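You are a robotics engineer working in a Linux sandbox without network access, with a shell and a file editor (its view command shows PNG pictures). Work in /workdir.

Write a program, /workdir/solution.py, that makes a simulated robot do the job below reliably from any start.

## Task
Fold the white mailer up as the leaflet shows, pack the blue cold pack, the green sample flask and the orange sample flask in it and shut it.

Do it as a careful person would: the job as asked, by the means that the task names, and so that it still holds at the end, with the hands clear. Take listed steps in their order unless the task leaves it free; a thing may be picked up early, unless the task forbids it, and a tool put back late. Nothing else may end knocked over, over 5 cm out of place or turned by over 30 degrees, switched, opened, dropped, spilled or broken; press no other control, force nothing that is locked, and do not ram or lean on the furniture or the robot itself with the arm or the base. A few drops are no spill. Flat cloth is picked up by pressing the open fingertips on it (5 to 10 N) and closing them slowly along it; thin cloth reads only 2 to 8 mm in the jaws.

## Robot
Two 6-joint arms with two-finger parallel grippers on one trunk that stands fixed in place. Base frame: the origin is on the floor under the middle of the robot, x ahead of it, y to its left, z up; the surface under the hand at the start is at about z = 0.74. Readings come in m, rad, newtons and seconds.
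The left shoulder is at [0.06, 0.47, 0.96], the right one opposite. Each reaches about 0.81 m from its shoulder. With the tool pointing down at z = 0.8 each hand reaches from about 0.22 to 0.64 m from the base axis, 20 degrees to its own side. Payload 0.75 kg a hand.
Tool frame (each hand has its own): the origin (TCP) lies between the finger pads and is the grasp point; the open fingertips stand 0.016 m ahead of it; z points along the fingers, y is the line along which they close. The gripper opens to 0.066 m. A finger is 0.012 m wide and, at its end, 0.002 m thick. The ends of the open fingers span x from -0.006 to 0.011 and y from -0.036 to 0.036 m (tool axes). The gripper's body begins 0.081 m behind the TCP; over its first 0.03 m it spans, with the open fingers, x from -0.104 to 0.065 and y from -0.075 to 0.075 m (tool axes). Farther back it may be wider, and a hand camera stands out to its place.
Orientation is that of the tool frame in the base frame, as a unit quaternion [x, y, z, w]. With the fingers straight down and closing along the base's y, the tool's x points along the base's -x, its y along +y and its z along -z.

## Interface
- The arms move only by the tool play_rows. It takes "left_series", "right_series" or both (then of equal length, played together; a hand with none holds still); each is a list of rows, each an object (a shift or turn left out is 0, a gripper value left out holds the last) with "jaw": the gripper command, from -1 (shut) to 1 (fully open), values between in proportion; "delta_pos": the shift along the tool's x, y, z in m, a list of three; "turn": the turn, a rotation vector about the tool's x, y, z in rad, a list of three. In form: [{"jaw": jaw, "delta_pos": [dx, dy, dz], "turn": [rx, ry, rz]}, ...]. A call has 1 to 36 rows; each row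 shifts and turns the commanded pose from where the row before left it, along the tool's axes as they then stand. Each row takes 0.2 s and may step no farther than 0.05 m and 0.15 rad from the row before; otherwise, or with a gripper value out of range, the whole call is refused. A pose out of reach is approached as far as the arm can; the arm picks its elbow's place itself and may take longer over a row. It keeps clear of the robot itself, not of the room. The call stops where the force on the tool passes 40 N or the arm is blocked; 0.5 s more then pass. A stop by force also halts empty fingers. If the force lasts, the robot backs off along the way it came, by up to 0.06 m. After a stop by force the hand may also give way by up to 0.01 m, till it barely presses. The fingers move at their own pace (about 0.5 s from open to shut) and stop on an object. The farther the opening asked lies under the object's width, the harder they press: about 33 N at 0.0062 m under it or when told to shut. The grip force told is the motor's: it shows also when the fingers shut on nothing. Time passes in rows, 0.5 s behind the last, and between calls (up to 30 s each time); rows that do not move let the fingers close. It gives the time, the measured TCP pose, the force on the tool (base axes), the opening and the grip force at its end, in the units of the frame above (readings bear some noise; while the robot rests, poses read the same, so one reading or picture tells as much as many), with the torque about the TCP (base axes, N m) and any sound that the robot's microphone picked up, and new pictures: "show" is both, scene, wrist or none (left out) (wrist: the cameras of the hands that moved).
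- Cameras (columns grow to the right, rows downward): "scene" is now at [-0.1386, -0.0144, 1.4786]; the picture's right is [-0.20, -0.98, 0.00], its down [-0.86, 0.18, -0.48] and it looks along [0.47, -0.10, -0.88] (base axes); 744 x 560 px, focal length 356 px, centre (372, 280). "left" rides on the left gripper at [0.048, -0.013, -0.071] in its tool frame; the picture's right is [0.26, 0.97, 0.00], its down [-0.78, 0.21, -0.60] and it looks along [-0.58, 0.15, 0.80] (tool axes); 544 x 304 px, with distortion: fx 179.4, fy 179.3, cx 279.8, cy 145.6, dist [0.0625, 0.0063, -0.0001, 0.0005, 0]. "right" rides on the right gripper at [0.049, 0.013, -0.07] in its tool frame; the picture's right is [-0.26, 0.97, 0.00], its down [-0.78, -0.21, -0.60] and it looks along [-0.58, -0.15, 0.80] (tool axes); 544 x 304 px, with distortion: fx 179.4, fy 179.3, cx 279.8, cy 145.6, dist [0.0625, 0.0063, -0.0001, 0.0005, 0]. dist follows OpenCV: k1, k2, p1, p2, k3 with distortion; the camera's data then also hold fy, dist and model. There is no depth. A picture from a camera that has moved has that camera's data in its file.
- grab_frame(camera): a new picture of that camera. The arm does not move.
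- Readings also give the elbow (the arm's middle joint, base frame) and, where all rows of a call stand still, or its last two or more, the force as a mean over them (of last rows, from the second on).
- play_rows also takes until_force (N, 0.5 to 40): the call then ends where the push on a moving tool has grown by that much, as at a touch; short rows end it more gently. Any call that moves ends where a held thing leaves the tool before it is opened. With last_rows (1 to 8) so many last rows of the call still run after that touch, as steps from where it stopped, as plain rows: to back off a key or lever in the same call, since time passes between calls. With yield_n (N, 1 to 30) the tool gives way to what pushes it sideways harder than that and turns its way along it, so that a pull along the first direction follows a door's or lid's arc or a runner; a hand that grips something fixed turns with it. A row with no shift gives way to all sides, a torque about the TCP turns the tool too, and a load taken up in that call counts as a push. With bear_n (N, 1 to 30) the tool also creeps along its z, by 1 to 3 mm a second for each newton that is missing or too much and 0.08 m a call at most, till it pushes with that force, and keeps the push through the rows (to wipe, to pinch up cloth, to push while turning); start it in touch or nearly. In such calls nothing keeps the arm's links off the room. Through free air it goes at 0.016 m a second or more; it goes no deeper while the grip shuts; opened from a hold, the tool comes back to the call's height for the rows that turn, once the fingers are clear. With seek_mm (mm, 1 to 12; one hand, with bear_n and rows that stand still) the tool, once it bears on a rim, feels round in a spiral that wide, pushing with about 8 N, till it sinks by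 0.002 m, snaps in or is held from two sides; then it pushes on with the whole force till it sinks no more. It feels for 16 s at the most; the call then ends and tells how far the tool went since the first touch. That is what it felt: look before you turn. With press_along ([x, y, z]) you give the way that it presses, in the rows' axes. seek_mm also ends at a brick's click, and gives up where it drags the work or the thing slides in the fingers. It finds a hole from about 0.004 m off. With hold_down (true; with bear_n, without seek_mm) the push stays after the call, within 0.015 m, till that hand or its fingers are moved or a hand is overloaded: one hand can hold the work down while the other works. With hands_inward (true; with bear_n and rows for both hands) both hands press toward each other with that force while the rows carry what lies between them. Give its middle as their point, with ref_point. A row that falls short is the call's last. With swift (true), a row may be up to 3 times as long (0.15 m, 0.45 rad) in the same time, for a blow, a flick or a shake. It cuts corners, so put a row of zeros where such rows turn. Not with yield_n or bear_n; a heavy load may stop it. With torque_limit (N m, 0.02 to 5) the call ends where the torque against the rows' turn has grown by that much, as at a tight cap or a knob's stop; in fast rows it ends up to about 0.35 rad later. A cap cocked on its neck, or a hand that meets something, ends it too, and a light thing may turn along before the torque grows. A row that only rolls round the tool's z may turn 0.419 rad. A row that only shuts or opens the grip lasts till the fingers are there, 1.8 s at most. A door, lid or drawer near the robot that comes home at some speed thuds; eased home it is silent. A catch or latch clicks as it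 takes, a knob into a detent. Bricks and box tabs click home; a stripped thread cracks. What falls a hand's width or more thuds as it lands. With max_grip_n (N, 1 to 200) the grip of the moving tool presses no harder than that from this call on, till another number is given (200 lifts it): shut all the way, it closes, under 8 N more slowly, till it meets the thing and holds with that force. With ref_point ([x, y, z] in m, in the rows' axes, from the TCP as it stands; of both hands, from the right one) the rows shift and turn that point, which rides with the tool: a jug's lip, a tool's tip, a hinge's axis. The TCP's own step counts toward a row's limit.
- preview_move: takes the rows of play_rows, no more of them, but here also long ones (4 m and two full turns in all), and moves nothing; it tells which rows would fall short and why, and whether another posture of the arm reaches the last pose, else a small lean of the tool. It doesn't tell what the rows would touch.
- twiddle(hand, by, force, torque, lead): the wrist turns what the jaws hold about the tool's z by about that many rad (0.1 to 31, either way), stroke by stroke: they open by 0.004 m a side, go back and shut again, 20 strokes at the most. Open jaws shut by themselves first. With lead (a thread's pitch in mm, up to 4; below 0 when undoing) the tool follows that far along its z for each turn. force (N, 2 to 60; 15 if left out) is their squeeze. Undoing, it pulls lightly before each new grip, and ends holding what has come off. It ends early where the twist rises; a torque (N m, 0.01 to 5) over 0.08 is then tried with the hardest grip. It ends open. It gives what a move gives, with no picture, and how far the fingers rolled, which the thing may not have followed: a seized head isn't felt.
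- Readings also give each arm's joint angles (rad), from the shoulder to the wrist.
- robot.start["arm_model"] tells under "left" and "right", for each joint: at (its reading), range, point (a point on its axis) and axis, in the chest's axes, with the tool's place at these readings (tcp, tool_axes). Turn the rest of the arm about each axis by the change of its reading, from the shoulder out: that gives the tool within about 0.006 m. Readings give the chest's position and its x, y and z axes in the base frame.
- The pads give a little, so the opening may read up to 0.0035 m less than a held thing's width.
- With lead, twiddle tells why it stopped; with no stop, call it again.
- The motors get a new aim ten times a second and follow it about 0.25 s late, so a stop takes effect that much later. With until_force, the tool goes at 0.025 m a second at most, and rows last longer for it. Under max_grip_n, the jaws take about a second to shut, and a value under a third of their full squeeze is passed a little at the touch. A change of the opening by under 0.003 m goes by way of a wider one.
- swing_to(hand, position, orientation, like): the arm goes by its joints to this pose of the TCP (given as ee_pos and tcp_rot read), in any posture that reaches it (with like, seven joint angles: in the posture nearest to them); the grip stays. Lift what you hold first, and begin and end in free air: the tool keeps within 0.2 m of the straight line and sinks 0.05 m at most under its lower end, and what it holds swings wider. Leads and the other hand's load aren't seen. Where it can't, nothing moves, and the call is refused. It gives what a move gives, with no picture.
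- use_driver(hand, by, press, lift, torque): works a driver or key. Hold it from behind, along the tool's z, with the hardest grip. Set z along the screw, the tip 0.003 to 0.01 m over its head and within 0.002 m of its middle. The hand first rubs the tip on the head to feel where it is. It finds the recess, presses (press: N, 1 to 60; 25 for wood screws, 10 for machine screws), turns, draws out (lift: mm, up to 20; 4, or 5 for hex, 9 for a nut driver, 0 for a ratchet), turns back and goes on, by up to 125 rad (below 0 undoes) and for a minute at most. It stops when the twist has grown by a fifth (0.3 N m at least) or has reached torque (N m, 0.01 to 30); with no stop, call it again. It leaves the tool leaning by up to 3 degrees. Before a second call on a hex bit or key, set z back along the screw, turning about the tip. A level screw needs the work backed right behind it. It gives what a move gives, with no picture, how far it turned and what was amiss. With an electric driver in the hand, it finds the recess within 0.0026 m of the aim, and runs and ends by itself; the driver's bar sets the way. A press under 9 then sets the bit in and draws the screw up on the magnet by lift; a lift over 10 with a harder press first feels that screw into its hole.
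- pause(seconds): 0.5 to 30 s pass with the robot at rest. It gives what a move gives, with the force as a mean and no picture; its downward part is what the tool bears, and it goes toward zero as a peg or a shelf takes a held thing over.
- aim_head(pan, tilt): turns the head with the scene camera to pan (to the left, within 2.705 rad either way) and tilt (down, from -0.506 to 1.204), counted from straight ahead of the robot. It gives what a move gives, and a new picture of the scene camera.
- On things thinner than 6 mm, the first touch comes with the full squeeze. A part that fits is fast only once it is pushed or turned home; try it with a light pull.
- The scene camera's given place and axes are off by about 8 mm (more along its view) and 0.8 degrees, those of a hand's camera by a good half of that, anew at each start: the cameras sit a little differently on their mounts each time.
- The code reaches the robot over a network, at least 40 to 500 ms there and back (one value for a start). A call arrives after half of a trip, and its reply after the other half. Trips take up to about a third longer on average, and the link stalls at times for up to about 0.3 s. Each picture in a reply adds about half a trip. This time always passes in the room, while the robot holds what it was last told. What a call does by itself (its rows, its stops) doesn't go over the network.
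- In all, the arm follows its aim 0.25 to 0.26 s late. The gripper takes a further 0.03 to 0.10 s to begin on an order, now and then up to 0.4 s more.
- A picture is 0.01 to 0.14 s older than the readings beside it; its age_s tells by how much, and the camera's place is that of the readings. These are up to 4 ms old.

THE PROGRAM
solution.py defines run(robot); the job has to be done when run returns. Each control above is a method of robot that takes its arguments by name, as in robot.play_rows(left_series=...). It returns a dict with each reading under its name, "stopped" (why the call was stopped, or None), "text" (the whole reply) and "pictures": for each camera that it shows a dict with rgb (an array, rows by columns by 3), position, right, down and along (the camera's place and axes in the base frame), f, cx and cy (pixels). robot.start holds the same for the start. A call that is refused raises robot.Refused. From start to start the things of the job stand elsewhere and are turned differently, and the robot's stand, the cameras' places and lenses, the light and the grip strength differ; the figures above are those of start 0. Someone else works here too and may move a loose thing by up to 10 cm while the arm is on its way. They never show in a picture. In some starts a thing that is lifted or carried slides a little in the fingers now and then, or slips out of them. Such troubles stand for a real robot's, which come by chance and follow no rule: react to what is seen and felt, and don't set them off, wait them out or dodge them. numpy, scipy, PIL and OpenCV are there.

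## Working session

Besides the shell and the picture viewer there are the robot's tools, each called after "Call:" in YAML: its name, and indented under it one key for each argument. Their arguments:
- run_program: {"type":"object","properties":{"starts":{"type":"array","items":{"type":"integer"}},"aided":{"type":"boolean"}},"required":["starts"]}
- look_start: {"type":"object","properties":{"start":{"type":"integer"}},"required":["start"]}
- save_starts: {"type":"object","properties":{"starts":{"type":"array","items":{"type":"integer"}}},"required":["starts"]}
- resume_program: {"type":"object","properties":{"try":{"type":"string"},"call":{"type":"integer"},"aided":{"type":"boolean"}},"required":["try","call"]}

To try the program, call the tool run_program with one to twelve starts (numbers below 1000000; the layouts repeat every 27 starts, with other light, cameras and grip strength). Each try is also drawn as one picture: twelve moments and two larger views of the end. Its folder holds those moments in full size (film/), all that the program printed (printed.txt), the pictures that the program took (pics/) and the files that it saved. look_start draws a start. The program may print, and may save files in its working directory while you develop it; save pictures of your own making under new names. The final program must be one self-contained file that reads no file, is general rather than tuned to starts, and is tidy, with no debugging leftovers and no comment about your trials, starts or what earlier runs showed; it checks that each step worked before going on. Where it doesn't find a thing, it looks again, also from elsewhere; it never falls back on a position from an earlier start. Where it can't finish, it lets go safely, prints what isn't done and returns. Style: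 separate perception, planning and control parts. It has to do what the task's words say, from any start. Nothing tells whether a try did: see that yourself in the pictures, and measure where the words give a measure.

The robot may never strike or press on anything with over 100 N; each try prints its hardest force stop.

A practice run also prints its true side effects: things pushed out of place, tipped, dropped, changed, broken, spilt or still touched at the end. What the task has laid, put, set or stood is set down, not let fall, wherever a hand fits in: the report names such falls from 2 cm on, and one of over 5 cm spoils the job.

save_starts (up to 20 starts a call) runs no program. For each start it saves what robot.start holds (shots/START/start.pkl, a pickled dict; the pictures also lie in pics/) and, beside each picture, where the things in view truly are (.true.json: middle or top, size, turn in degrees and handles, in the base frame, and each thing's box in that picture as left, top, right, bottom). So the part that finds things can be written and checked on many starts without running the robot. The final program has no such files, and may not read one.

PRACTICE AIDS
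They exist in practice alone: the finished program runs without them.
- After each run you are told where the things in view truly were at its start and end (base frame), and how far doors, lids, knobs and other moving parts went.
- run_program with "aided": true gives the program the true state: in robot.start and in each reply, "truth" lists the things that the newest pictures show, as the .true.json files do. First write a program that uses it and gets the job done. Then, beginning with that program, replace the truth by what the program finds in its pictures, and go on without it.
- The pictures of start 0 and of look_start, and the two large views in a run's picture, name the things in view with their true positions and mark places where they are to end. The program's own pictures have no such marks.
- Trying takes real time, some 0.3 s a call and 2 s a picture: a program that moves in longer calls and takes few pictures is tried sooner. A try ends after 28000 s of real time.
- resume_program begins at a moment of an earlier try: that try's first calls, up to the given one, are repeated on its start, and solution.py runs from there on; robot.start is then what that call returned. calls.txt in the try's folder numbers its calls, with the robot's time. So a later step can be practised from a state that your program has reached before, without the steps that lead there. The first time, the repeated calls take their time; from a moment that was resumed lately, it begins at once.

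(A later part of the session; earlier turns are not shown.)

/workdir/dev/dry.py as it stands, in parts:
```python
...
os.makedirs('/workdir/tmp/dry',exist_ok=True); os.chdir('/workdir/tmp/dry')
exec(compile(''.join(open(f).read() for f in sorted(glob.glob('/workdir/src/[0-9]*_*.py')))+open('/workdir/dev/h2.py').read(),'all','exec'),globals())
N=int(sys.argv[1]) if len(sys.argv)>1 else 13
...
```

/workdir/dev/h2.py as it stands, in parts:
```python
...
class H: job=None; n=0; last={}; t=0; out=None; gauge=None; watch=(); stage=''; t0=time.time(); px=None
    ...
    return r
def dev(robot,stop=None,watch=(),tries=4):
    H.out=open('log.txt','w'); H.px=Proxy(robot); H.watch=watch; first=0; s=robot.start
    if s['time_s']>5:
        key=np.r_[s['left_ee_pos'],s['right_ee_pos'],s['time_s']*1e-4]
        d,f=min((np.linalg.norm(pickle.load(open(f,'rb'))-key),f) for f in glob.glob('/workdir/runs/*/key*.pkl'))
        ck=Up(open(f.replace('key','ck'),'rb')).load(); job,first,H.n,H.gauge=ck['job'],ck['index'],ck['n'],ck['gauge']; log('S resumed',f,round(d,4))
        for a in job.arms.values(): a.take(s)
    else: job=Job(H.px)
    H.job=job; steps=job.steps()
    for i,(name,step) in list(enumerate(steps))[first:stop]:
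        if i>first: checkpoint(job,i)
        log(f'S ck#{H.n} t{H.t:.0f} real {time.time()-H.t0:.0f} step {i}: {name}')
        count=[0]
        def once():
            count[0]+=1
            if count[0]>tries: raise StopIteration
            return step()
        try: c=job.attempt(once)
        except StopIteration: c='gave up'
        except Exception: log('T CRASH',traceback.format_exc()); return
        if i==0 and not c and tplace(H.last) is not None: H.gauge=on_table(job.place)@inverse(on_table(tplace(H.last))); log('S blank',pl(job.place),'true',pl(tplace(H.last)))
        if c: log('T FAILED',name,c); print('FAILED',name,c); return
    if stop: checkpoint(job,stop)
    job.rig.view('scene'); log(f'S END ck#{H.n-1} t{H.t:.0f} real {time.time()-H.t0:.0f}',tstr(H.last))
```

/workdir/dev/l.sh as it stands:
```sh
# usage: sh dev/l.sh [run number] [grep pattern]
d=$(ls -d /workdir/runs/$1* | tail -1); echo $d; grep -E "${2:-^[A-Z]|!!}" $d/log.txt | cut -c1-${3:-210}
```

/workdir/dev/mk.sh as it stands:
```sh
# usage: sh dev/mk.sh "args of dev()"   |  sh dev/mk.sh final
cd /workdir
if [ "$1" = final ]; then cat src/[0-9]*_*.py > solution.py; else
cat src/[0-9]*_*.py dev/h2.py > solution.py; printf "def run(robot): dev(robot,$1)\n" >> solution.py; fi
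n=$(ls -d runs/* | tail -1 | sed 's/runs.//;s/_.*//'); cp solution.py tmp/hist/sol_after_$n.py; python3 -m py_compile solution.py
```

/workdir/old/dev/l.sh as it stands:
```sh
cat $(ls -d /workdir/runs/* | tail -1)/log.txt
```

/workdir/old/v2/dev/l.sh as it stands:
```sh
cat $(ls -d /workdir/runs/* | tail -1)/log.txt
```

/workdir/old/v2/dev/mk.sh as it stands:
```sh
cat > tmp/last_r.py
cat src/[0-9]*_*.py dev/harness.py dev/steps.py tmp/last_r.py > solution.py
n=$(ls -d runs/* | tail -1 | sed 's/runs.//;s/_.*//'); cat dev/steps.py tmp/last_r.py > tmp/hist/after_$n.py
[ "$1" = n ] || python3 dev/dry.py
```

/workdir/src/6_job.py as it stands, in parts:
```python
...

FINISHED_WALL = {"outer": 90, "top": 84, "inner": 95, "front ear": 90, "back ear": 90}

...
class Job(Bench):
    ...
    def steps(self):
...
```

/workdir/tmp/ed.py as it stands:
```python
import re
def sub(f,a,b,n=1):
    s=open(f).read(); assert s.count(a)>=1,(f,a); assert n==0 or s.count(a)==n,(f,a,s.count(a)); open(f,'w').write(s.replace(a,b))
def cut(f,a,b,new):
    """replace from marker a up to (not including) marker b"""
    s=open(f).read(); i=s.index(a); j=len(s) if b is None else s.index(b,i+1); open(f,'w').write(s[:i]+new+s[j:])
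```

Call:
run_program:
  starts: [13,5]
  aided: true

```text
start 13: the program ran to its end; ended at 768 s after 409 calls; force stops 1, the hardest at 46 N; side effects: none; picture: runs/097_start13/film.png
truly, at the start (base frame, m): white mailer middle [0.295, -0.243, 0.741], turned -92.0 degrees; blue cold pack middle [0.355, 0.093, 0.748], turned 11.0 degrees; white mailer inside top [0.299, -0.243, 0.743], turned -92.0 degrees; green sample flask middle [0.508, -0.024, 0.749], turned -65.0 degrees; orange sample flask middle [0.545, -0.453, 0.749], turned -124.0 degrees; white mailer right back ear middle [0.386, -0.362, 0.741], turned to 0.0 degrees (shut 90.0, open 0.0); white mailer right lid wing middle [0.482, -0.359, 0.741], turned to 0.0 degrees (shut 90.0, open 0.0); white mailer left inner wall middle [0.303, -0.031, 0.741], turned to 0.0 degrees (shut 90.0, open 0.0); white mailer left wall top middle [0.301, -0.071, 0.741], turned to 0.0 degrees (shut 90.0, open 0.0); white mailer left outer wall middle [0.3, -0.112, 0.741], turned to -0.0 degrees (shut 90.0, open 0.0); white mailer right wall top middle [0.289, -0.414, 0.741], turned to 0.0 degrees (shut 90.0, open 0.0); white mailer right outer wall middle [0.291, -0.374, 0.741], turned to -0.0 degrees (shut 90.0, open 0.0); white mailer right inner wall middle [0.288, -0.455, 0.741], turned to 0.0 degrees (shut 90.0, open 0.0); white mailer back wall middle [0.392, -0.246, 0.741], turned to -0.0 degrees (shut 90.0, open 0.0); white mailer lid middle [0.487, -0.249, 0.741], turned to -0.0 degrees (shut 90.0, open 0.0); white mailer left front ear middle [0.204, -0.123, 0.741], turned to -0.0 degrees (shut 90.0, open 0.0)
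truly, at the end (base frame, m): white mailer middle [0.349, -0.088, 0.741], turned -90.0 degrees; green sample flask middle [0.354, -0.119, 0.752], turned 0.0 degrees; yellow cream spout middle [0.291, 0.262, 0.76], turned -55.0 degrees; white mailer left wall top middle [0.349, 0.002, 0.816], turned to 91.0 degrees (shut 90.0, open 0.0); white mailer left outer wall middle [0.349, 0.005, 0.779], turned to 89.6 degrees (shut 90.0, open 0.0); white mailer left inner wall middle [0.349, -0.002, 0.779], turned to 88.5 degrees (shut 90.0, open 0.0); milk tank middle [0.515, 0.245, 0.782], turned -90.0 degrees; white mailer right wall top middle [0.349, -0.179, 0.817], turned to 89.1 degrees (shut 90.0, open 0.0); orange float middle [0.325, 0.415, 0.75], turned -90.0 degrees; brass bowl nut middle [0.215, 0.4, 0.746], turned -180.0 degrees; white mailer right outer wall middle [0.349, -0.182, 0.779], turned to 89.6 degrees (shut 90.0, open 0.0); white mailer lid middle [0.351, -0.088, 0.814], turned to 92.4 degrees (shut 90.0, open 0.0); white mailer right inner wall middle [0.349, -0.175, 0.78], turned to 90.3 degrees (shut 90.0, open 0.0); white mailer right lid wing middle [0.352, -0.168, 0.786], turned to 94.3 degrees (shut 90.0, open 0.0); blue float chamber middle [0.47, 0.415, 0.758], turned -90.0 degrees; white mailer tuck flap middle [0.293, -0.089, 0.778], turned to 87.1 degrees (shut 90.0, open 0.0)
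truly, parts that move: white mailer right back ear turns from 90 (shut) to 0 (open) degrees: 0 at the start, -72.7 to 153.8 on the way, 89.6 at the end; white mailer right lid wing turns from 90 (shut) to 0 (open) degrees: 0 at the start, -3.8 to 172 on the way, 94.3 at the end; white mailer left inner wall turns from 90 (shut) to 0 (open) degrees: 0 at the start, -0.2 to 109.9 on the way, 88.5 at the end; white mailer left wall top turns from 90 (shut) to 0 (open) degrees: 0 at the start, -0.2 to 94.5 on the way, 91 at the end; white mailer left outer wall turns from 90 (shut) to 0 (open) degrees: -0 at the start, -0.4 to 90.4 on the way, 89.6 at the end; white mailer right wall top turns from 90 (shut) to 0 (open) degrees: 0 at the start, -0.2 to 93.7 on the way, 89.1 at the end; white mailer right outer wall turns from 90 (shut) to 0 (open) degrees: -0 at the start, -0.2 to 91.7 on the way, 89.6 at the end; white mailer right inner wall turns from 90 (shut) to 0 (open) degrees: 0 at the start, -0.2 to 109.8 on the way, 90.3 at the end

start 5: the program ran to its end; ended at 522 s after 256 calls; force stops 0; side effects: none; picture: runs/097_start5/film.png
truly, at the start (base frame, m): white mailer middle [0.253, -0.186, 0.741], turned -78.0 degrees; blue cold pack middle [0.399, 0.07, 0.748], turned -16.0 degrees; white mailer inside top [0.257, -0.185, 0.743], turned -78.0 degrees; green sample flask middle [0.589, 0.01, 0.749], turned -73.0 degrees; orange sample flask middle [0.437, -0.397, 0.749], turned -132.0 degrees; white mailer left back ear middle [0.321, -0.052, 0.741], turned to 0.0 degrees (shut 90.0, open 0.0); white mailer left wall top middle [0.216, -0.019, 0.741], turned to 0.0 degrees (shut 90.0, open 0.0); white mailer left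 outer wall middle [0.225, -0.058, 0.741], turned to -0.0 degrees (shut 90.0, open 0.0); white mailer left inner wall middle [0.207, 0.021, 0.741], turned to 0.0 degrees (shut 90.0, open 0.0); white mailer left lid wing middle [0.416, -0.038, 0.741], turned to 0.0 degrees (shut 90.0, open 0.0); white mailer back wall middle [0.348, -0.165, 0.741], turned to -0.0 degrees (shut 90.0, open 0.0); white mailer right back ear middle [0.371, -0.279, 0.741], turned to 0.0 degrees (shut 90.0, open 0.0); white mailer right outer wall middle [0.282, -0.314, 0.741], turned to -0.0 degrees (shut 90.0, open 0.0); white mailer lid middle [0.44, -0.145, 0.741], turned to -0.0 degrees (shut 90.0, open 0.0); white mailer right wall top middle [0.29, -0.354, 0.741], turned to 0.0 degrees (shut 90.0, open 0.0); white mailer right inner wall middle [0.299, -0.393, 0.741], turned to 0.0 degrees (shut 90.0, open 0.0)
truly, at the end (base frame, m): white mailer middle [0.353, -0.172, 0.741], turned -82.0 degrees; blue cold pack middle [0.415, 0.114, 0.748], turned -16.0 degrees; white mailer inside top [0.357, -0.171, 0.743], turned -82.0 degrees; green sample flask middle [0.589, 0.01, 0.749], turned -73.0 degrees; orange sample flask middle [0.47, -0.461, 0.749], turned -134.0 degrees; white mailer right lid wing middle [0.454, -0.268, 0.87], turned to -0.7 degrees (shut 90.0, open 0.0); white mailer right inner wall middle [0.383, -0.382, 0.742], turned to -0.1 degrees (shut 90.0, open 0.0); yellow cream spout middle [0.291, 0.262, 0.76], turned -55.0 degrees; white mailer right wall top middle [0.377, -0.342, 0.742], turned to -0.0 degrees (shut 90.0, open 0.0); white mailer right front ear middle [0.29, -0.298, 0.771], turned to 0.4 degrees (shut 90.0, open 0.0); white mailer right outer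 wall middle [0.371, -0.301, 0.742], turned to 0.0 degrees (shut 90.0, open 0.0); white mailer right back ear middle [0.445, -0.272, 0.775], turned to -29.8 degrees (shut 90.0, open 0.0); white mailer left inner wall middle [0.326, 0.014, 0.781], turned to 63.6 degrees (shut 90.0, open 0.0); milk tank middle [0.515, 0.245, 0.782], turned -90.0 degrees; white mailer left lid wing middle [0.422, -0.05, 0.87], turned to -1.1 degrees (shut 90.0, open 0.0); white mailer tuck flap middle [0.463, -0.156, 0.958], turned to 0.3 degrees (shut 90.0, open 0.0)
truly, parts that move: white mailer left back ear turns from 90 (shut) to 0 (open) degrees: 0 at the start, -73.4 to 167.4 on the way, 88.5 at the end; white mailer left wall top turns from 90 (shut) to 0 (open) degrees: 0 at the start, 0 to 17.2 on the way, 3.5 at the end; white mailer left outer wall turns from 90 (shut) to 0 (open) degrees: -0 at the start, -1.5 to 16.5 on the way, 2.8 at the end; white mailer left inner wall turns from 90 (shut) to 0 (open) degrees: 0 at the start, 0 to 114.1 on the way, 63.6 at the end; white mailer left lid wing turns from 90 (shut) to 0 (open) degrees: 0 at the start, -1.3 to 0.1 on the way, -1.1 at the end; white mailer back wall turns from 90 (shut) to 0 (open) degrees: -0 at the start, -0.2 to 161.3 on the way, 81.7 at the end; white mailer right back ear turns from 90 (shut) to 0 (open) degrees: 0 at the start, -73.4 to 0.1 on the way, -29.8 at the end; white mailer right outer wall turns from 90 (shut) to 0 (open) degrees: -0 at the start, -0.1 to 1.2 on the way, 0 at the end
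FAILED fold the left wall over its ears the left wall did not rise
```

```bash
cd /workdir; sh dev/l.sh 097_start13 | sed 's/fold_//g;s/ sample flask//' | cut -c1-175
```

```text
/workdir/runs/097_start13
S ck#0 t0 real 1 step 0: find the flat mailer
S blank (300 -241 -1.8) true (295 -243 -1.9)
S ck#28 t72 real 68 step 1: make room for the folding
I #29 blue ['scene'] (359 93 10.0) true (360 95 11.0) 0
I #31 blue ['left'] (358 95 11.2) true (360 95 11.0) 0
I #36 blue ['scene'] (412 112 12.5) true (413 115 11.0) 0
I #37 green ['scene'] (516 -25 295.0) true (513 -22 -65.0) 0
I #39 green ['right'] (514 -23 295.0) true (513 -22 -65.0) 0
I #46 green ['scene'] (527 46 301.2) true (522 49 -64.0) 0
I #47 orange ['scene'] (551 -452 232.8) true (550 -451 -124.0) 0
I #49 orange ['right'] (552 -450 236.7) true (550 -451 -124.0) 0
I #54 orange ['scene'] (473 -460 238.5) true (470 -460 -123.0) 0
S ck#55 t118 real 113 step 2: fold up the back wall
L #56 t118 back>take_handle>bring_blank (300 -242 -1.8) err (-0 -0 0.1) mis 0.002 |
L #58 t122 back>take_handle>bring_blank (300 -242 -1.7) err (-0 -0 0.1) mis 0.001 |
L #61 t127 back>take_handle>bring_blank (307 -221 -2.0) err (-0 -1 0.1) mis 0.0 |
L #63 t129 back>take_handle>bring_blank (307 -221 -2.0) err (-0 -0 0.1) mis 0.0 |
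L #71 t140 back>take_handle (307 -221 -1.5) err (-0 -0 0.2) mis 0.0 |
L #81 t154 back>slide_by_handle (306 -212 0.2) err (-1 -0 0.2) Lo=8/7 Lt=11/14 Li=31/28 mis 0.0 |
L #89 t170 back (295 -206 -1.6) err (-3 0 0.2) B=88/89 lid=7/7 mis 0.001 | Lo=1 Li=39
L #99 t189 back (281 -207 -4.2) err (-2 0 0.5) B=90/92 lid=-6/-6 LBe=-38/-35 RBe=-34/-35 mis 0.001 | Lo=-0 Li=40
S ck#100 t192 real 204 step 3: fold up the front wall
L #103 t198 front>slide_by_handle (336 -177 -2.2) err (0 -1 0.4) Lo=7/6 Lt=13/8 Li=31/34 mis 0.001 |
 #106 front R5 [-97 -59 94] e[-26 -1 8] F[0 2 6] w65.4  !! right hand out of reach, approached as far as the arm can: row 3 (row 3: the arm would meet the robot's body; short 
L #117 t221 front>settle_front (334 -179 -0.3) err (1 -1 0.6) F=92/90 B=85/87 Li=1/20 mis 0.001 | LBe=-27 Lo=0 Lt=-0
S ck#118 t223 real 245 step 4: fold the left wall over its ears
L #135 t261 left_wall>check_ears (331 -182 0.2) err (-0 -2 1.0) LFe=63/67 LBe=67/nan B=77/78 Li=-2/20 mis 0.0 | RBe=-26
L #145 t275 left_wall (332 -181 -2.1) err (1 -0 -0.2) Lo=67/67 Lt=8/nan Li=20/24 mis 0.003 | LFe=89 LBe=83 RBe=-27
L #147 t279 left_wall>slide_by_front (311 -127 -0.7) err (1 -0 -0.1) mis 0.006 | LFe=89 LBe=83 RBe=-27 Li=24
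L #155 t292 left_wall (309 -124 0.5) err (1 -0 -0.3) B=91/91 Lo=67/67 Lt=4/nan Li=20/27 mis 0.004 | LFe=89 LBe=88
L #162 t302 left_wall>roll_wall (311 -125 -0.5) err (1 -0 0.1) B=91/90 mis 0.0 | Li=62
 #170 left_wall>roll_wall L9 [-12 97 23] e[-2 -4 6] F[-2 1 9] w9.7  !! heard: click, click
L #172 t324 left_wall>roll_wall>check_wall (306 -117 1.3) err (0 0 -0.3) Lo=90/90 Lt=84/80 Li=95/99 mis 0.0 |
L #178 t331 left_wall>roll_wall>check_wall (306 -117 1.4) err (0 0 -0.1) Lo=90/90 Lt=84/94 Li=95/85 mis 0.0 |
S ck#179 t334 real 382 step 5: fold the right wall over its ears
L #181 t335 right_wall>take_wall (306 -118 1.5) err (0 -0 -0.0) mis 0.0 | Li=85
L #187 t346 right_wall>slide_by_wall (344 -72 17.6) err (0 -1 -0.1) mis 0.0 | F=85 Li=86
L #201 t375 right_wall>slide_by_wall (346 -60 2.9) err (-0 -1 -0.1) mis 0.0 | F=85 Li=87
L #202 t375 right_wall>check_ears (346 -60 3.0) err (-0 -1 -0.1) RFe=75/78 RBe=80/nan B=90/90 Ri=1/-0 mis 0.0 | F=85 Li=87
L #212 t390 right_wall (348 -57 3.4) err (1 -1 0.3) Ro=76/77 Rt=10/8 Ri=4/5 mis 0.0 | F=85 RFe=88 RBe=88 Li=87
 #217 right_wall>roll_wall R2 [17 -106 69] e[27 -31 28] F[6 4 0] w49.4  !! stopped in row 2 (right hand): the force on the tool passed its limit at 46 N (the readings are from
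T #217 TROUBLE right_wall>roll_wall: a hand met something: stopped in row 2 (right hand): the force on the tool passed its limit at 46 N (the readings are from after the stop)
L #222 t413  (366 18 -0.7) err (1 -1 0.0) Ro=46/nan Rt=10/nan Ri=4/nan RFe=75/nan RBe=84/nan mis 0.0 | F=85 Lt=92 Li=87
L #224 t420 right_wall>take_wall (366 18 -0.6) err (1 -1 0.2) mis 0.0 | F=85 Lt=92 Li=87
L #228 t427 right_wall>slide_by_wall (345 -59 2.8) err (1 -1 0.1) mis 0.0 | F=85 RFe=81 Li=88
L #235 t438 right_wall (346 -60 3.3) err (1 -2 0.4) Ro=82/82 Rt=7/8 Ri=4/5 mis 0.0 | F=85 RFe=88 RBe=88 Li=88
L #242 t448 right_wall>roll_wall (347 -58 3.8) err (1 -0 0.4) B=87/87 mis 0.0 | F=85 Li=88 Rt=94 Ri=57
L #252 t471 right_wall>roll_wall>check_wall (345 -64 3.8) err (1 1 0.2) Ro=90/90 Rt=84/75 Ri=95/104 mis 0.0 | F=85 Li=88
 #257 right_wall>roll_wall R1 [-4 -89 77] e[1 0 0] F[2 2 13] w0.4  !! heard: click, click
L #261 t480 right_wall>roll_wall>check_wall (345 -65 4.0) err (1 -0 0.6) Ro=91/90 Rt=84/91 Ri=95/88 mis 0.0 | F=85 Li=88
S ck#264 t490 real 573 step 6: pack the blue cold pack
L #265 t490 pack>bring_box (345 -65 3.7) err (2 -0 0.2) mis 0.0 | Lt=91 Li=88 Rt=91 Ri=88
L #267 t492 pack>bring_box>take_wall (344 -65 3.7) err (1 -0 0.1) mis 0.0 | Lt=91 Li=88 Rt=91 Ri=88
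L #271 t500 pack>bring_box>slide_by_wall (340 -277 -0.4) err (2 -0 -0.7) mis 0.0 | Lt=91 Li=88 Rt=92 Ri=89
I #273 blue ['scene'] (420 141 0.6) true (420 141 0.0) 0
I #276 blue ['left'] (418 141 0.0) true (420 141 0.0) 0
I #281 blue ['scene'] (384 -17 0.0) true (385 -15 0.0) 0
I #283 blue ['right'] (385 -16 0.0) true (385 -15 0.0) 0
L #291 t539 pack>set_in (339 -277 -0.4) err (1 -0 -0.4) mis 0.002 | Lt=91
S ck#297 t554 real 629 step 7: pack the green
L #298 t554 pack>bring_box (339 -277 -0.2) err (1 -0 -0.2) mis 0.004 | Lt=91 Li=88 Rt=90
I #299 green ['scene'] (524 46 296.2) true (522 49 -64.0) 0
I #302 green ['left'] (521 49 296.0) true (522 49 -64.0) 0
I #307 green ['scene'] (385 -22 292.7) true (382 -20 -65.0) 0
I #309 green ['right'] (382 -22 295.0) true (382 -20 -65.0) 0
L #317 t590 pack>set_in (339 -276 -0.2) err (1 -0 -0.3) mis 0.001 | Lt=91
 #320 pack>set_in R20 [2 -31 11] e[1 0 5] F[-1 -2 0] w44.5  !! stopped in row 20 (right hand): the force on the tool changed by as much as was asked; the commanded pose now 
 #321 pack>set_in R2 [3 -31 11] e[2 0 5] F[-2 -1 1] w44.5  !! stopped in row 2 (right hand): the force on the tool changed by as much as was asked; the commanded pose now l
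S ck#325 t609 real 679 step 8: pack the orange
L #326 t609 pack>bring_box (339 -277 -0.3) err (1 -0 -0.1) mis 0.007 | Lt=91 Li=88 Rt=90
L #328 t611 pack>bring_box>take_wall (340 -277 -0.1) err (2 -0 0.4) mis 0.002 | Lt=91 Li=88 Rt=90 Ri=89
L #332 t620 pack>bring_box>slide_by_wall (358 -83 0.2) err (1 -0 0.2) mis 0.001 | Lt=91 Li=88 Rt=90 Ri=90
I #334 orange ['scene'] (473 -460 236.2) true (470 -460 -123.0) 0
I #336 orange ['right'] (472 -458 236.1) true (470 -460 -123.0) 0
L #341 t636 pack>set_in (358 -83 0.1) err (1 -0 0.0) mis 0.001 | Lt=91 Li=88 Rt=89 Ri=90
S ck#349 t657 real 723 step 9: fold the lid's wings
L #350 t657 wings>bring_box (358 -83 0.3) err (1 -1 0.3) mis 0.011 | Lt=91 Li=88 Rt=89
L #352 t663 wings (358 -83 0.0) err (1 -0 0.0) lid=-5/-6 mis 0.006 | Lt=91 Rt=89 Ri=90
L #356 t672 wings (357 -83 0.1) err (1 -0 0.3) lid=-4/-5 mis 0.007 | Lt=91 Rt=89 Ri=90
L #365 t686 wings (357 -84 0.3) err (1 -1 0.1) lid=-4/-6 mis 0.008 | Lt=91 Li=88 Rt=89
S ck#376 t706 real 777 step 10: tuck the flap in and shut the lid
L #378 t712 shut (360 -86 1.2) err (1 -1 -0.2) lid=-6/-7 flap=-1/nan mis 0.007 | Lt=91 Li=88 Rt=89 Rw=94
L #390 t734 shut>crease_flap (359 -84 2.1) err (0 0 0.2) lid=-6/-6 flap=58/57 mis 0.008 | Lt=91 Li=88 Rt=89
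L #408 t766 shut (354 -87 0.5) err (0 -1 0.4) lid=90/nan flap=85/nan mis 0.009 | Lt=91 Li=88 Rt=89 Lw=103
S END ck#408 t766 real 842 (354 -86 0.0) LFe=90 LBe=90 Lo=90 Lt=91 Li=88 Rt=89 Lw=103
```

```bash
cd /workdir; sed -i 's/cut -c1-${3:-210}/sed "s,fold_,,g;s, sample flask,,;s,stopped in row.*passed its limit at,STOP,;s,(the readings.*,,;s,stopped in row.*as much as was asked.*,TOUCH,;s, hand out of reach. approached as far as the arm can: row [0-9]*,,;s,_wall,W,g" | cut -c1-${3:-170}/' dev/l.sh; grep -E "^ +#(106|21[2-9]|220|221) " runs/097_start13/log.txt | cut -c1-260 | sed 's/fold_//'; sh dev/l.sh 097_start5 | grep -v "^I" | sed -n 3,32p
```

```text
 #106 front R5 [-97 -59 94] e[-26 -1 8] F[0 2 6] w65.4  !! right hand out of reach, approached as far as the arm can: row 3 (row 3: the arm would meet the robot's body; short by 0.008 m and 0.0 rad)
 #213 right_wall>roll_wall R4 [-11 -113 79] e[2 -5 -3] F[-6 -6 2] w30.0 
 #214 right_wall>roll_wall R2 [-8 -109 77] e[3 -13 -4] F[-7 -13 6] w33.3 
 #215 right_wall>roll_wall R1 [-1 -110 69] e[9 -21 -5] F[-6 -16 6] w34.5 
 #216 right_wall>roll_wall R2 [7 -106 69] e[17 -24 6] F[-10 -26 23] w39.8 
 #217 right_wall>roll_wall R2 [17 -106 69] e[27 -31 28] F[6 4 0] w49.4  !! stopped in row 2 (right hand): the force on the tool passed its limit at 46 N (the readings are from after the
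 #218 stand_clear>let_go L4 [-5 101 101] e[-3 0 -4] F[1 1 -5] w33.6 
 #219 stand_clear>let_go R4 [11 -119 124] e[-4 0 -3] F[0 0 -6] w66.3 
 #220 rest>travel L21 [-16 257 219] e[-3 -1 -1] F[6 -7 0] w65.8 
 #221 rest>travel R26 [-13 -392 210] e[-2 1 0] F[8 0 0] w66.3 
S blank (252 -188 12.1) true (253 -186 12.0)
S ck#28 t73 real 68 step 1: make room for the folding
S ck#46 t102 real 98 step 2: fold up the back wall
L #47 t102 back>take_handle>bring_blank (252 -188 12.1) err (-0 -0 0.1) mis 0.0 |
L #49 t107 back>take_handle>bring_blank (252 -188 12.2) err (0 -0 -0.2) mis 0.0 |
L #52 t112 back>take_handle>bring_blank (290 -210 8.5) err (-0 -1 -0.6) mis 0.0 |
L #54 t115 back>take_handle>bring_blank (302 -217 5.8) err (-0 -0 -0.5) mis 0.0 |
L #56 t117 back>take_handle>bring_blank (304 -216 4.9) err (-0 -0 -0.6) mis 0.001 |
L #58 t120 back>take_handle>bring_blank (304 -216 4.9) err (-0 -0 -0.4) mis 0.0 |
L #67 t133 back>take_handle (305 -219 5.0) err (-0 -1 -0.6) mis 0.001 |
L #76 t146 back>slide_by_handle (308 -213 0.6) err (-1 -0 -0.4) Lo=6/5 Lt=11/14 Li=32/30 mis 0.001 |
L #84 t162 back (304 -208 0.6) err (-2 0 0.2) B=65/9 lid=12/-2 mis 0.006 | Lo=-0 Li=40 Rw=4
T #84 TROUBLE back: the back wall did not rise
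L #89 t176  (304 -221 1.3) err (-2 -1 0.2) Lo=7/nan Lt=-0/nan Li=15/20 B=7/nan lid=-10/nan mis 0.002 | Rw=4
L #98 t190 back>slide_by_handle (304 -217 -2.1) err (1 -1 -0.2) Lo=1/2 Lt=13/9 Li=34/38 mis 0.001 |
L #106 t207 back (295 -210 -4.2) err (-1 0 -0.1) B=93/90 lid=3/7 mis 0.0 | Lt=8 Li=42 Rw=5
L #116 t226 back (277 -215 -7.7) err (0 -0 -0.1) B=90/92 lid=-7/-8 LBe=-37/-36 RBe=-34/-36 mis 0.001 | Lt=6 Li=42
S ck#117 t229 real 255 step 3: fold up the front wall
L #120 t236 front>slide_by_handle (337 -182 -4.0) err (3 -1 -0.4) Lo=1/2 Lt=15/8 Li=35/38 mis 0.001 |
 #123 front R5 [-96 -59 99] e[-25 -1 13] F[0 1 4] w65.8  !! right (row 3: the arm would meet the robot's body; short by 0.014 m and 0.0 rad)
 #124 front R2 [-96 -59 99] e[-25 -1 13] F[-1 1 4] w65.8  !! right (row 1: the arm would meet the robot's body; short by 0.031 m and 0.017 rad)
L #135 t260 front>settle_front (338 -185 -2.3) err (3 -1 0.4) F=90/90 B=86/88 Li=8/21 mis 0.0 | RBe=-29 Lt=0
S ck#136 t263 real 294 step 4: fold the left wall over its ears
L #153 t300 leftW>check_ears (334 -187 -2.3) err (2 -1 -0.5) LFe=76/63 LBe=74/nan B=79/79 Li=6/21 mis 0.0 | RBe=-27
L #163 t315 leftW (334 -187 -4.2) err (2 -1 -0.9) Lo=-7/2 Lt=23/3 Li=45/56 mis 0.063 0.0 0.0 0.0 | LFe=64
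T #163 TROUBLE leftW: the left wall did not rise
L #168 t332  (353 -186 2.2) err (-5 -0 -0.8) F=89/nan B=78/nan Lo=7/nan Lt=6/nan Li=47/56 LFe=79/nan LBe=74/nan mis 0.001 | RBe=-27
L #174 t344 leftW>take_front>settle_front (384 -187 1.2) err (-1 -2 0.0) F=79/78 B=77/80 Li=48/nan mis 0.0 | LFe=64 RBe=-28
L #176 t347 leftW>slide_by_front (343 -181 0.1) err (-0 -1 0.1) mis 0.0 | LFe=64 RBe=-28
L #193 t387 leftW>check_ears (334 -179 2.4) err (2 -1 0.2) LFe=75/82 LBe=75/nan B=79/79 Li=46/50 mis 0.0 | F=84 RBe=-29
```

```bash
cd /workdir; grep -E "^ +#(15[6-9]|16[0-9]|17[01]|23[6-9]|24[0-9]|25[01]) " runs/097_start13/log.txt | cut -c1-100 | sed 's/fold_.*roll_wall//' | paste - - | column -t -s$'\t'; python3 - <<'E'
exec(open('/workdir/tmp/ed.py').read())
f='/workdir/dev/h2.py'
sub(f,"def dev(robot,stop=None,watch=(),tries=4):","def dev(robot,stop=None,watch=(),tries=4,n=None):")
sub(f,"    H.job=job; steps=job.steps()\n","    H.job=job; steps=job.steps(); stop=first+n if n else stop\n")
f='/workdir/src/6_job.py'
sub(f,'"top": 84, "inner": 95','"top": 89, "inner": 90')
E
sh dev/mk.sh "n=1,tries=1,watch=('fold_back','fold_ears','fold_left_wall')"
```

```text
bash: column: command not found
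```

Call:
resume_program:
  try: "097_start5"
  call: 46
  aided: true

```text
start 5: the program ran to its end; ended at 185 s after 51 calls; force stops 0; side effects: sample box left inner is still touched; picture: runs/098_start5/film.png
truly, at the start (base frame, m): white mailer middle [0.253, -0.186, 0.741], turned -78.0 degrees; blue cold pack middle [0.399, 0.07, 0.748], turned -16.0 degrees; white mailer inside top [0.257, -0.185, 0.743], turned -78.0 degrees; green sample flask middle [0.589, 0.01, 0.749], turned -73.0 degrees; orange sample flask middle [0.437, -0.397, 0.749], turned -132.0 degrees; white mailer left back ear middle [0.321, -0.052, 0.741], turned to 0.0 degrees (shut 90.0, open 0.0); white mailer left wall top middle [0.216, -0.019, 0.741], turned to 0.0 degrees (shut 90.0, open 0.0); white mailer left outer wall middle [0.225, -0.058, 0.741], turned to -0.0 degrees (shut 90.0, open 0.0); white mailer left inner wall middle [0.207, 0.021, 0.741], turned to 0.0 degrees (shut 90.0, open 0.0); white mailer left lid wing middle [0.416, -0.038, 0.741], turned to 0.0 degrees (shut 90.0, open 0.0); white mailer back wall middle [0.348, -0.165, 0.741], turned to -0.0 degrees (shut 90.0, open 0.0); white mailer right back ear middle [0.371, -0.279, 0.741], turned to 0.0 degrees (shut 90.0, open 0.0); white mailer right outer wall middle [0.282, -0.314, 0.741], turned to -0.0 degrees (shut 90.0, open 0.0); white mailer lid middle [0.44, -0.145, 0.741], turned to -0.0 degrees (shut 90.0, open 0.0); white mailer right wall top middle [0.29, -0.354, 0.741], turned to 0.0 degrees (shut 90.0, open 0.0); white mailer right inner wall middle [0.299, -0.393, 0.741], turned to 0.0 degrees (shut 90.0, open 0.0)
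truly, at the end (base frame, m): white mailer middle [0.281, -0.208, 0.743], turned -95.0 degrees; blue cold pack middle [0.415, 0.114, 0.748], turned -16.0 degrees; white mailer inside top [0.285, -0.208, 0.744], turned -95.0 degrees; green sample flask middle [0.589, 0.01, 0.749], turned -73.0 degrees; orange sample flask middle [0.471, -0.454, 0.749], turned -132.0 degrees; white mailer left inner wall middle [0.298, -0.009, 0.772], turned to 41.0 degrees (shut 90.0, open 0.0); white mailer left wall top middle [0.295, -0.037, 0.743], turned to 7.7 degrees (shut 90.0, open 0.0); white mailer back wall middle [0.338, -0.213, 0.779], turned to 93.9 degrees (shut 90.0, open 0.0); white mailer lid middle [0.341, -0.213, 0.874], turned to -7.5 degrees (shut 90.0, open 0.0); white mailer left outer wall middle [0.292, -0.077, 0.743], turned to -0.0 degrees (shut 90.0, open 0.0); white mailer right back ear middle [0.344, -0.325, 0.778], turned to -37.2 degrees (shut 90.0, open 0.0); white mailer left back ear middle [0.363, -0.104, 0.778], turned to -37.2 degrees (shut 90.0, open 0.0); white mailer right lid wing middle [0.331, -0.323, 0.873], turned to 1.1 degrees (shut 90.0, open 0.0); white mailer left lid wing middle [0.35, -0.103, 0.873], turned to 0.0 degrees (shut 90.0, open 0.0); white mailer left front ear middle [0.196, -0.084, 0.746], turned to 1.1 degrees (shut 90.0, open 0.0); white mailer tuck flap middle [0.349, -0.214, 0.965], turned to 0.5 degrees (shut 90.0, open 0.0)
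truly, parts that move: white mailer left back ear turns from 90 (shut) to 0 (open) degrees: 0 at the start, -75.1 to 1.7 on the way, -37.2 at the end; white mailer left wall top turns from 90 (shut) to 0 (open) degrees: 0 at the start, 0 to 14.2 on the way, 7.7 at the end; white mailer left outer wall turns from 90 (shut) to 0 (open) degrees: -0 at the start, -0.1 to 8.2 on the way, -0 at the end; white mailer left inner wall turns from 90 (shut) to 0 (open) degrees: 0 at the start, 0 to 41 on the way, 41 at the end; white mailer left lid wing turns from 90 (shut) to 0 (open) degrees: 0 at the start, 0 to 0 on the way, 0 at the end; white mailer back wall turns from 90 (shut) to 0 (open) degrees: -0 at the start, -0.4 to 161.9 on the way, 93.9 at the end; white mailer right back ear turns from 90 (shut) to 0 (open) degrees: 0 at the start, -75.1 to 0.1 on the way, -37.2 at the end; white mailer right outer wall turns from 90 (shut) to 0 (open) degrees: -0 at the start, -0 to 0.6 on the way, 0.5 at the end
```

Call:
resume_program:
  try: "097_start5"
  call: 136
  aided: true

```text
start 5: the program ran to its end; ended at 315 s after 22 calls; force stops 0; side effects: none; picture: runs/099_start5/film.png
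truly, at the start (base frame, m): white mailer middle [0.253, -0.186, 0.741], turned -78.0 degrees; blue cold pack middle [0.399, 0.07, 0.748], turned -16.0 degrees; white mailer inside top [0.257, -0.185, 0.743], turned -78.0 degrees; green sample flask middle [0.589, 0.01, 0.749], turned -73.0 degrees; orange sample flask middle [0.437, -0.397, 0.749], turned -132.0 degrees; white mailer left back ear middle [0.321, -0.052, 0.741], turned to 0.0 degrees (shut 90.0, open 0.0); white mailer left wall top middle [0.216, -0.019, 0.741], turned to 0.0 degrees (shut 90.0, open 0.0); white mailer left outer wall middle [0.225, -0.058, 0.741], turned to -0.0 degrees (shut 90.0, open 0.0); white mailer left inner wall middle [0.207, 0.021, 0.741], turned to 0.0 degrees (shut 90.0, open 0.0); white mailer left lid wing middle [0.416, -0.038, 0.741], turned to 0.0 degrees (shut 90.0, open 0.0); white mailer back wall middle [0.348, -0.165, 0.741], turned to -0.0 degrees (shut 90.0, open 0.0); white mailer right back ear middle [0.371, -0.279, 0.741], turned to 0.0 degrees (shut 90.0, open 0.0); white mailer right outer wall middle [0.282, -0.314, 0.741], turned to -0.0 degrees (shut 90.0, open 0.0); white mailer lid middle [0.44, -0.145, 0.741], turned to -0.0 degrees (shut 90.0, open 0.0); white mailer right wall top middle [0.29, -0.354, 0.741], turned to 0.0 degrees (shut 90.0, open 0.0); white mailer right inner wall middle [0.299, -0.393, 0.741], turned to 0.0 degrees (shut 90.0, open 0.0)
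truly, at the end (base frame, m): white mailer middle [0.282, -0.191, 0.742], turned -99.0 degrees; blue cold pack middle [0.415, 0.114, 0.748], turned -16.0 degrees; white mailer inside top [0.286, -0.192, 0.743], turned -99.0 degrees; green sample flask middle [0.589, 0.01, 0.749], turned -73.0 degrees; orange sample flask middle [0.471, -0.454, 0.749], turned -132.0 degrees; white mailer right lid wing middle [0.434, -0.326, 0.812], turned to 3.8 degrees (shut 90.0, open 0.0); yellow cream spout middle [0.291, 0.262, 0.76], turned -55.0 degrees; white mailer right back ear middle [0.353, -0.32, 0.761], turned to 0.2 degrees (shut 90.0, open 0.0); white mailer right inner wall middle [0.25, -0.401, 0.743], turned to 0.0 degrees (shut 90.0, open 0.0); white mailer right wall top middle [0.256, -0.361, 0.743], turned to 0.0 degrees (shut 90.0, open 0.0); white mailer right outer wall middle [0.262, -0.321, 0.742], turned to 0.4 degrees (shut 90.0, open 0.0); milk tank middle [0.515, 0.245, 0.782], turned -90.0 degrees; white mailer left inner wall middle [0.315, 0.016, 0.757], turned to 21.4 degrees (shut 90.0, open 0.0); white mailer lid middle [0.452, -0.218, 0.811], turned to -1.1 degrees (shut 90.0, open 0.0); white mailer tuck flap middle [0.53, -0.23, 0.858], turned to 0.5 degrees (shut 90.0, open 0.0); orange float middle [0.325, 0.415, 0.75], turned -90.0 degrees
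truly, parts that move: white mailer left back ear turns from 90 (shut) to 0 (open) degrees: 0 at the start, -0.7 to 1.4 on the way, 0.3 at the end; white mailer left wall top turns from 90 (shut) to 0 (open) degrees: 0 at the start, 0 to 14.1 on the way, 1.1 at the end; white mailer left outer wall turns from 90 (shut) to 0 (open) degrees: -0 at the start, -0.1 to 9.5 on the way, 0.4 at the end; white mailer left inner wall turns from 90 (shut) to 0 (open) degrees: 0 at the start, 0 to 42.2 on the way, 21.4 at the end; white mailer left lid wing turns from 90 (shut) to 0 (open) degrees: 0 at the start, 0 to 0.1 on the way, 0 at the end; white mailer back wall turns from 90 (shut) to 0 (open) degrees: -0 at the start, -1.1 to 88.9 on the way, 32.5 at the end; white mailer right back ear turns from 90 (shut) to 0 (open) degrees: 0 at the start, 0 to 0.3 on the way, 0.2 at the end; white mailer right outer wall turns from 90 (shut) to 0 (open) degrees: -0 at the start, -0.1 to 0.9 on the way, 0.4 at the end
FAILED fold the left wall over its ears gave up
```

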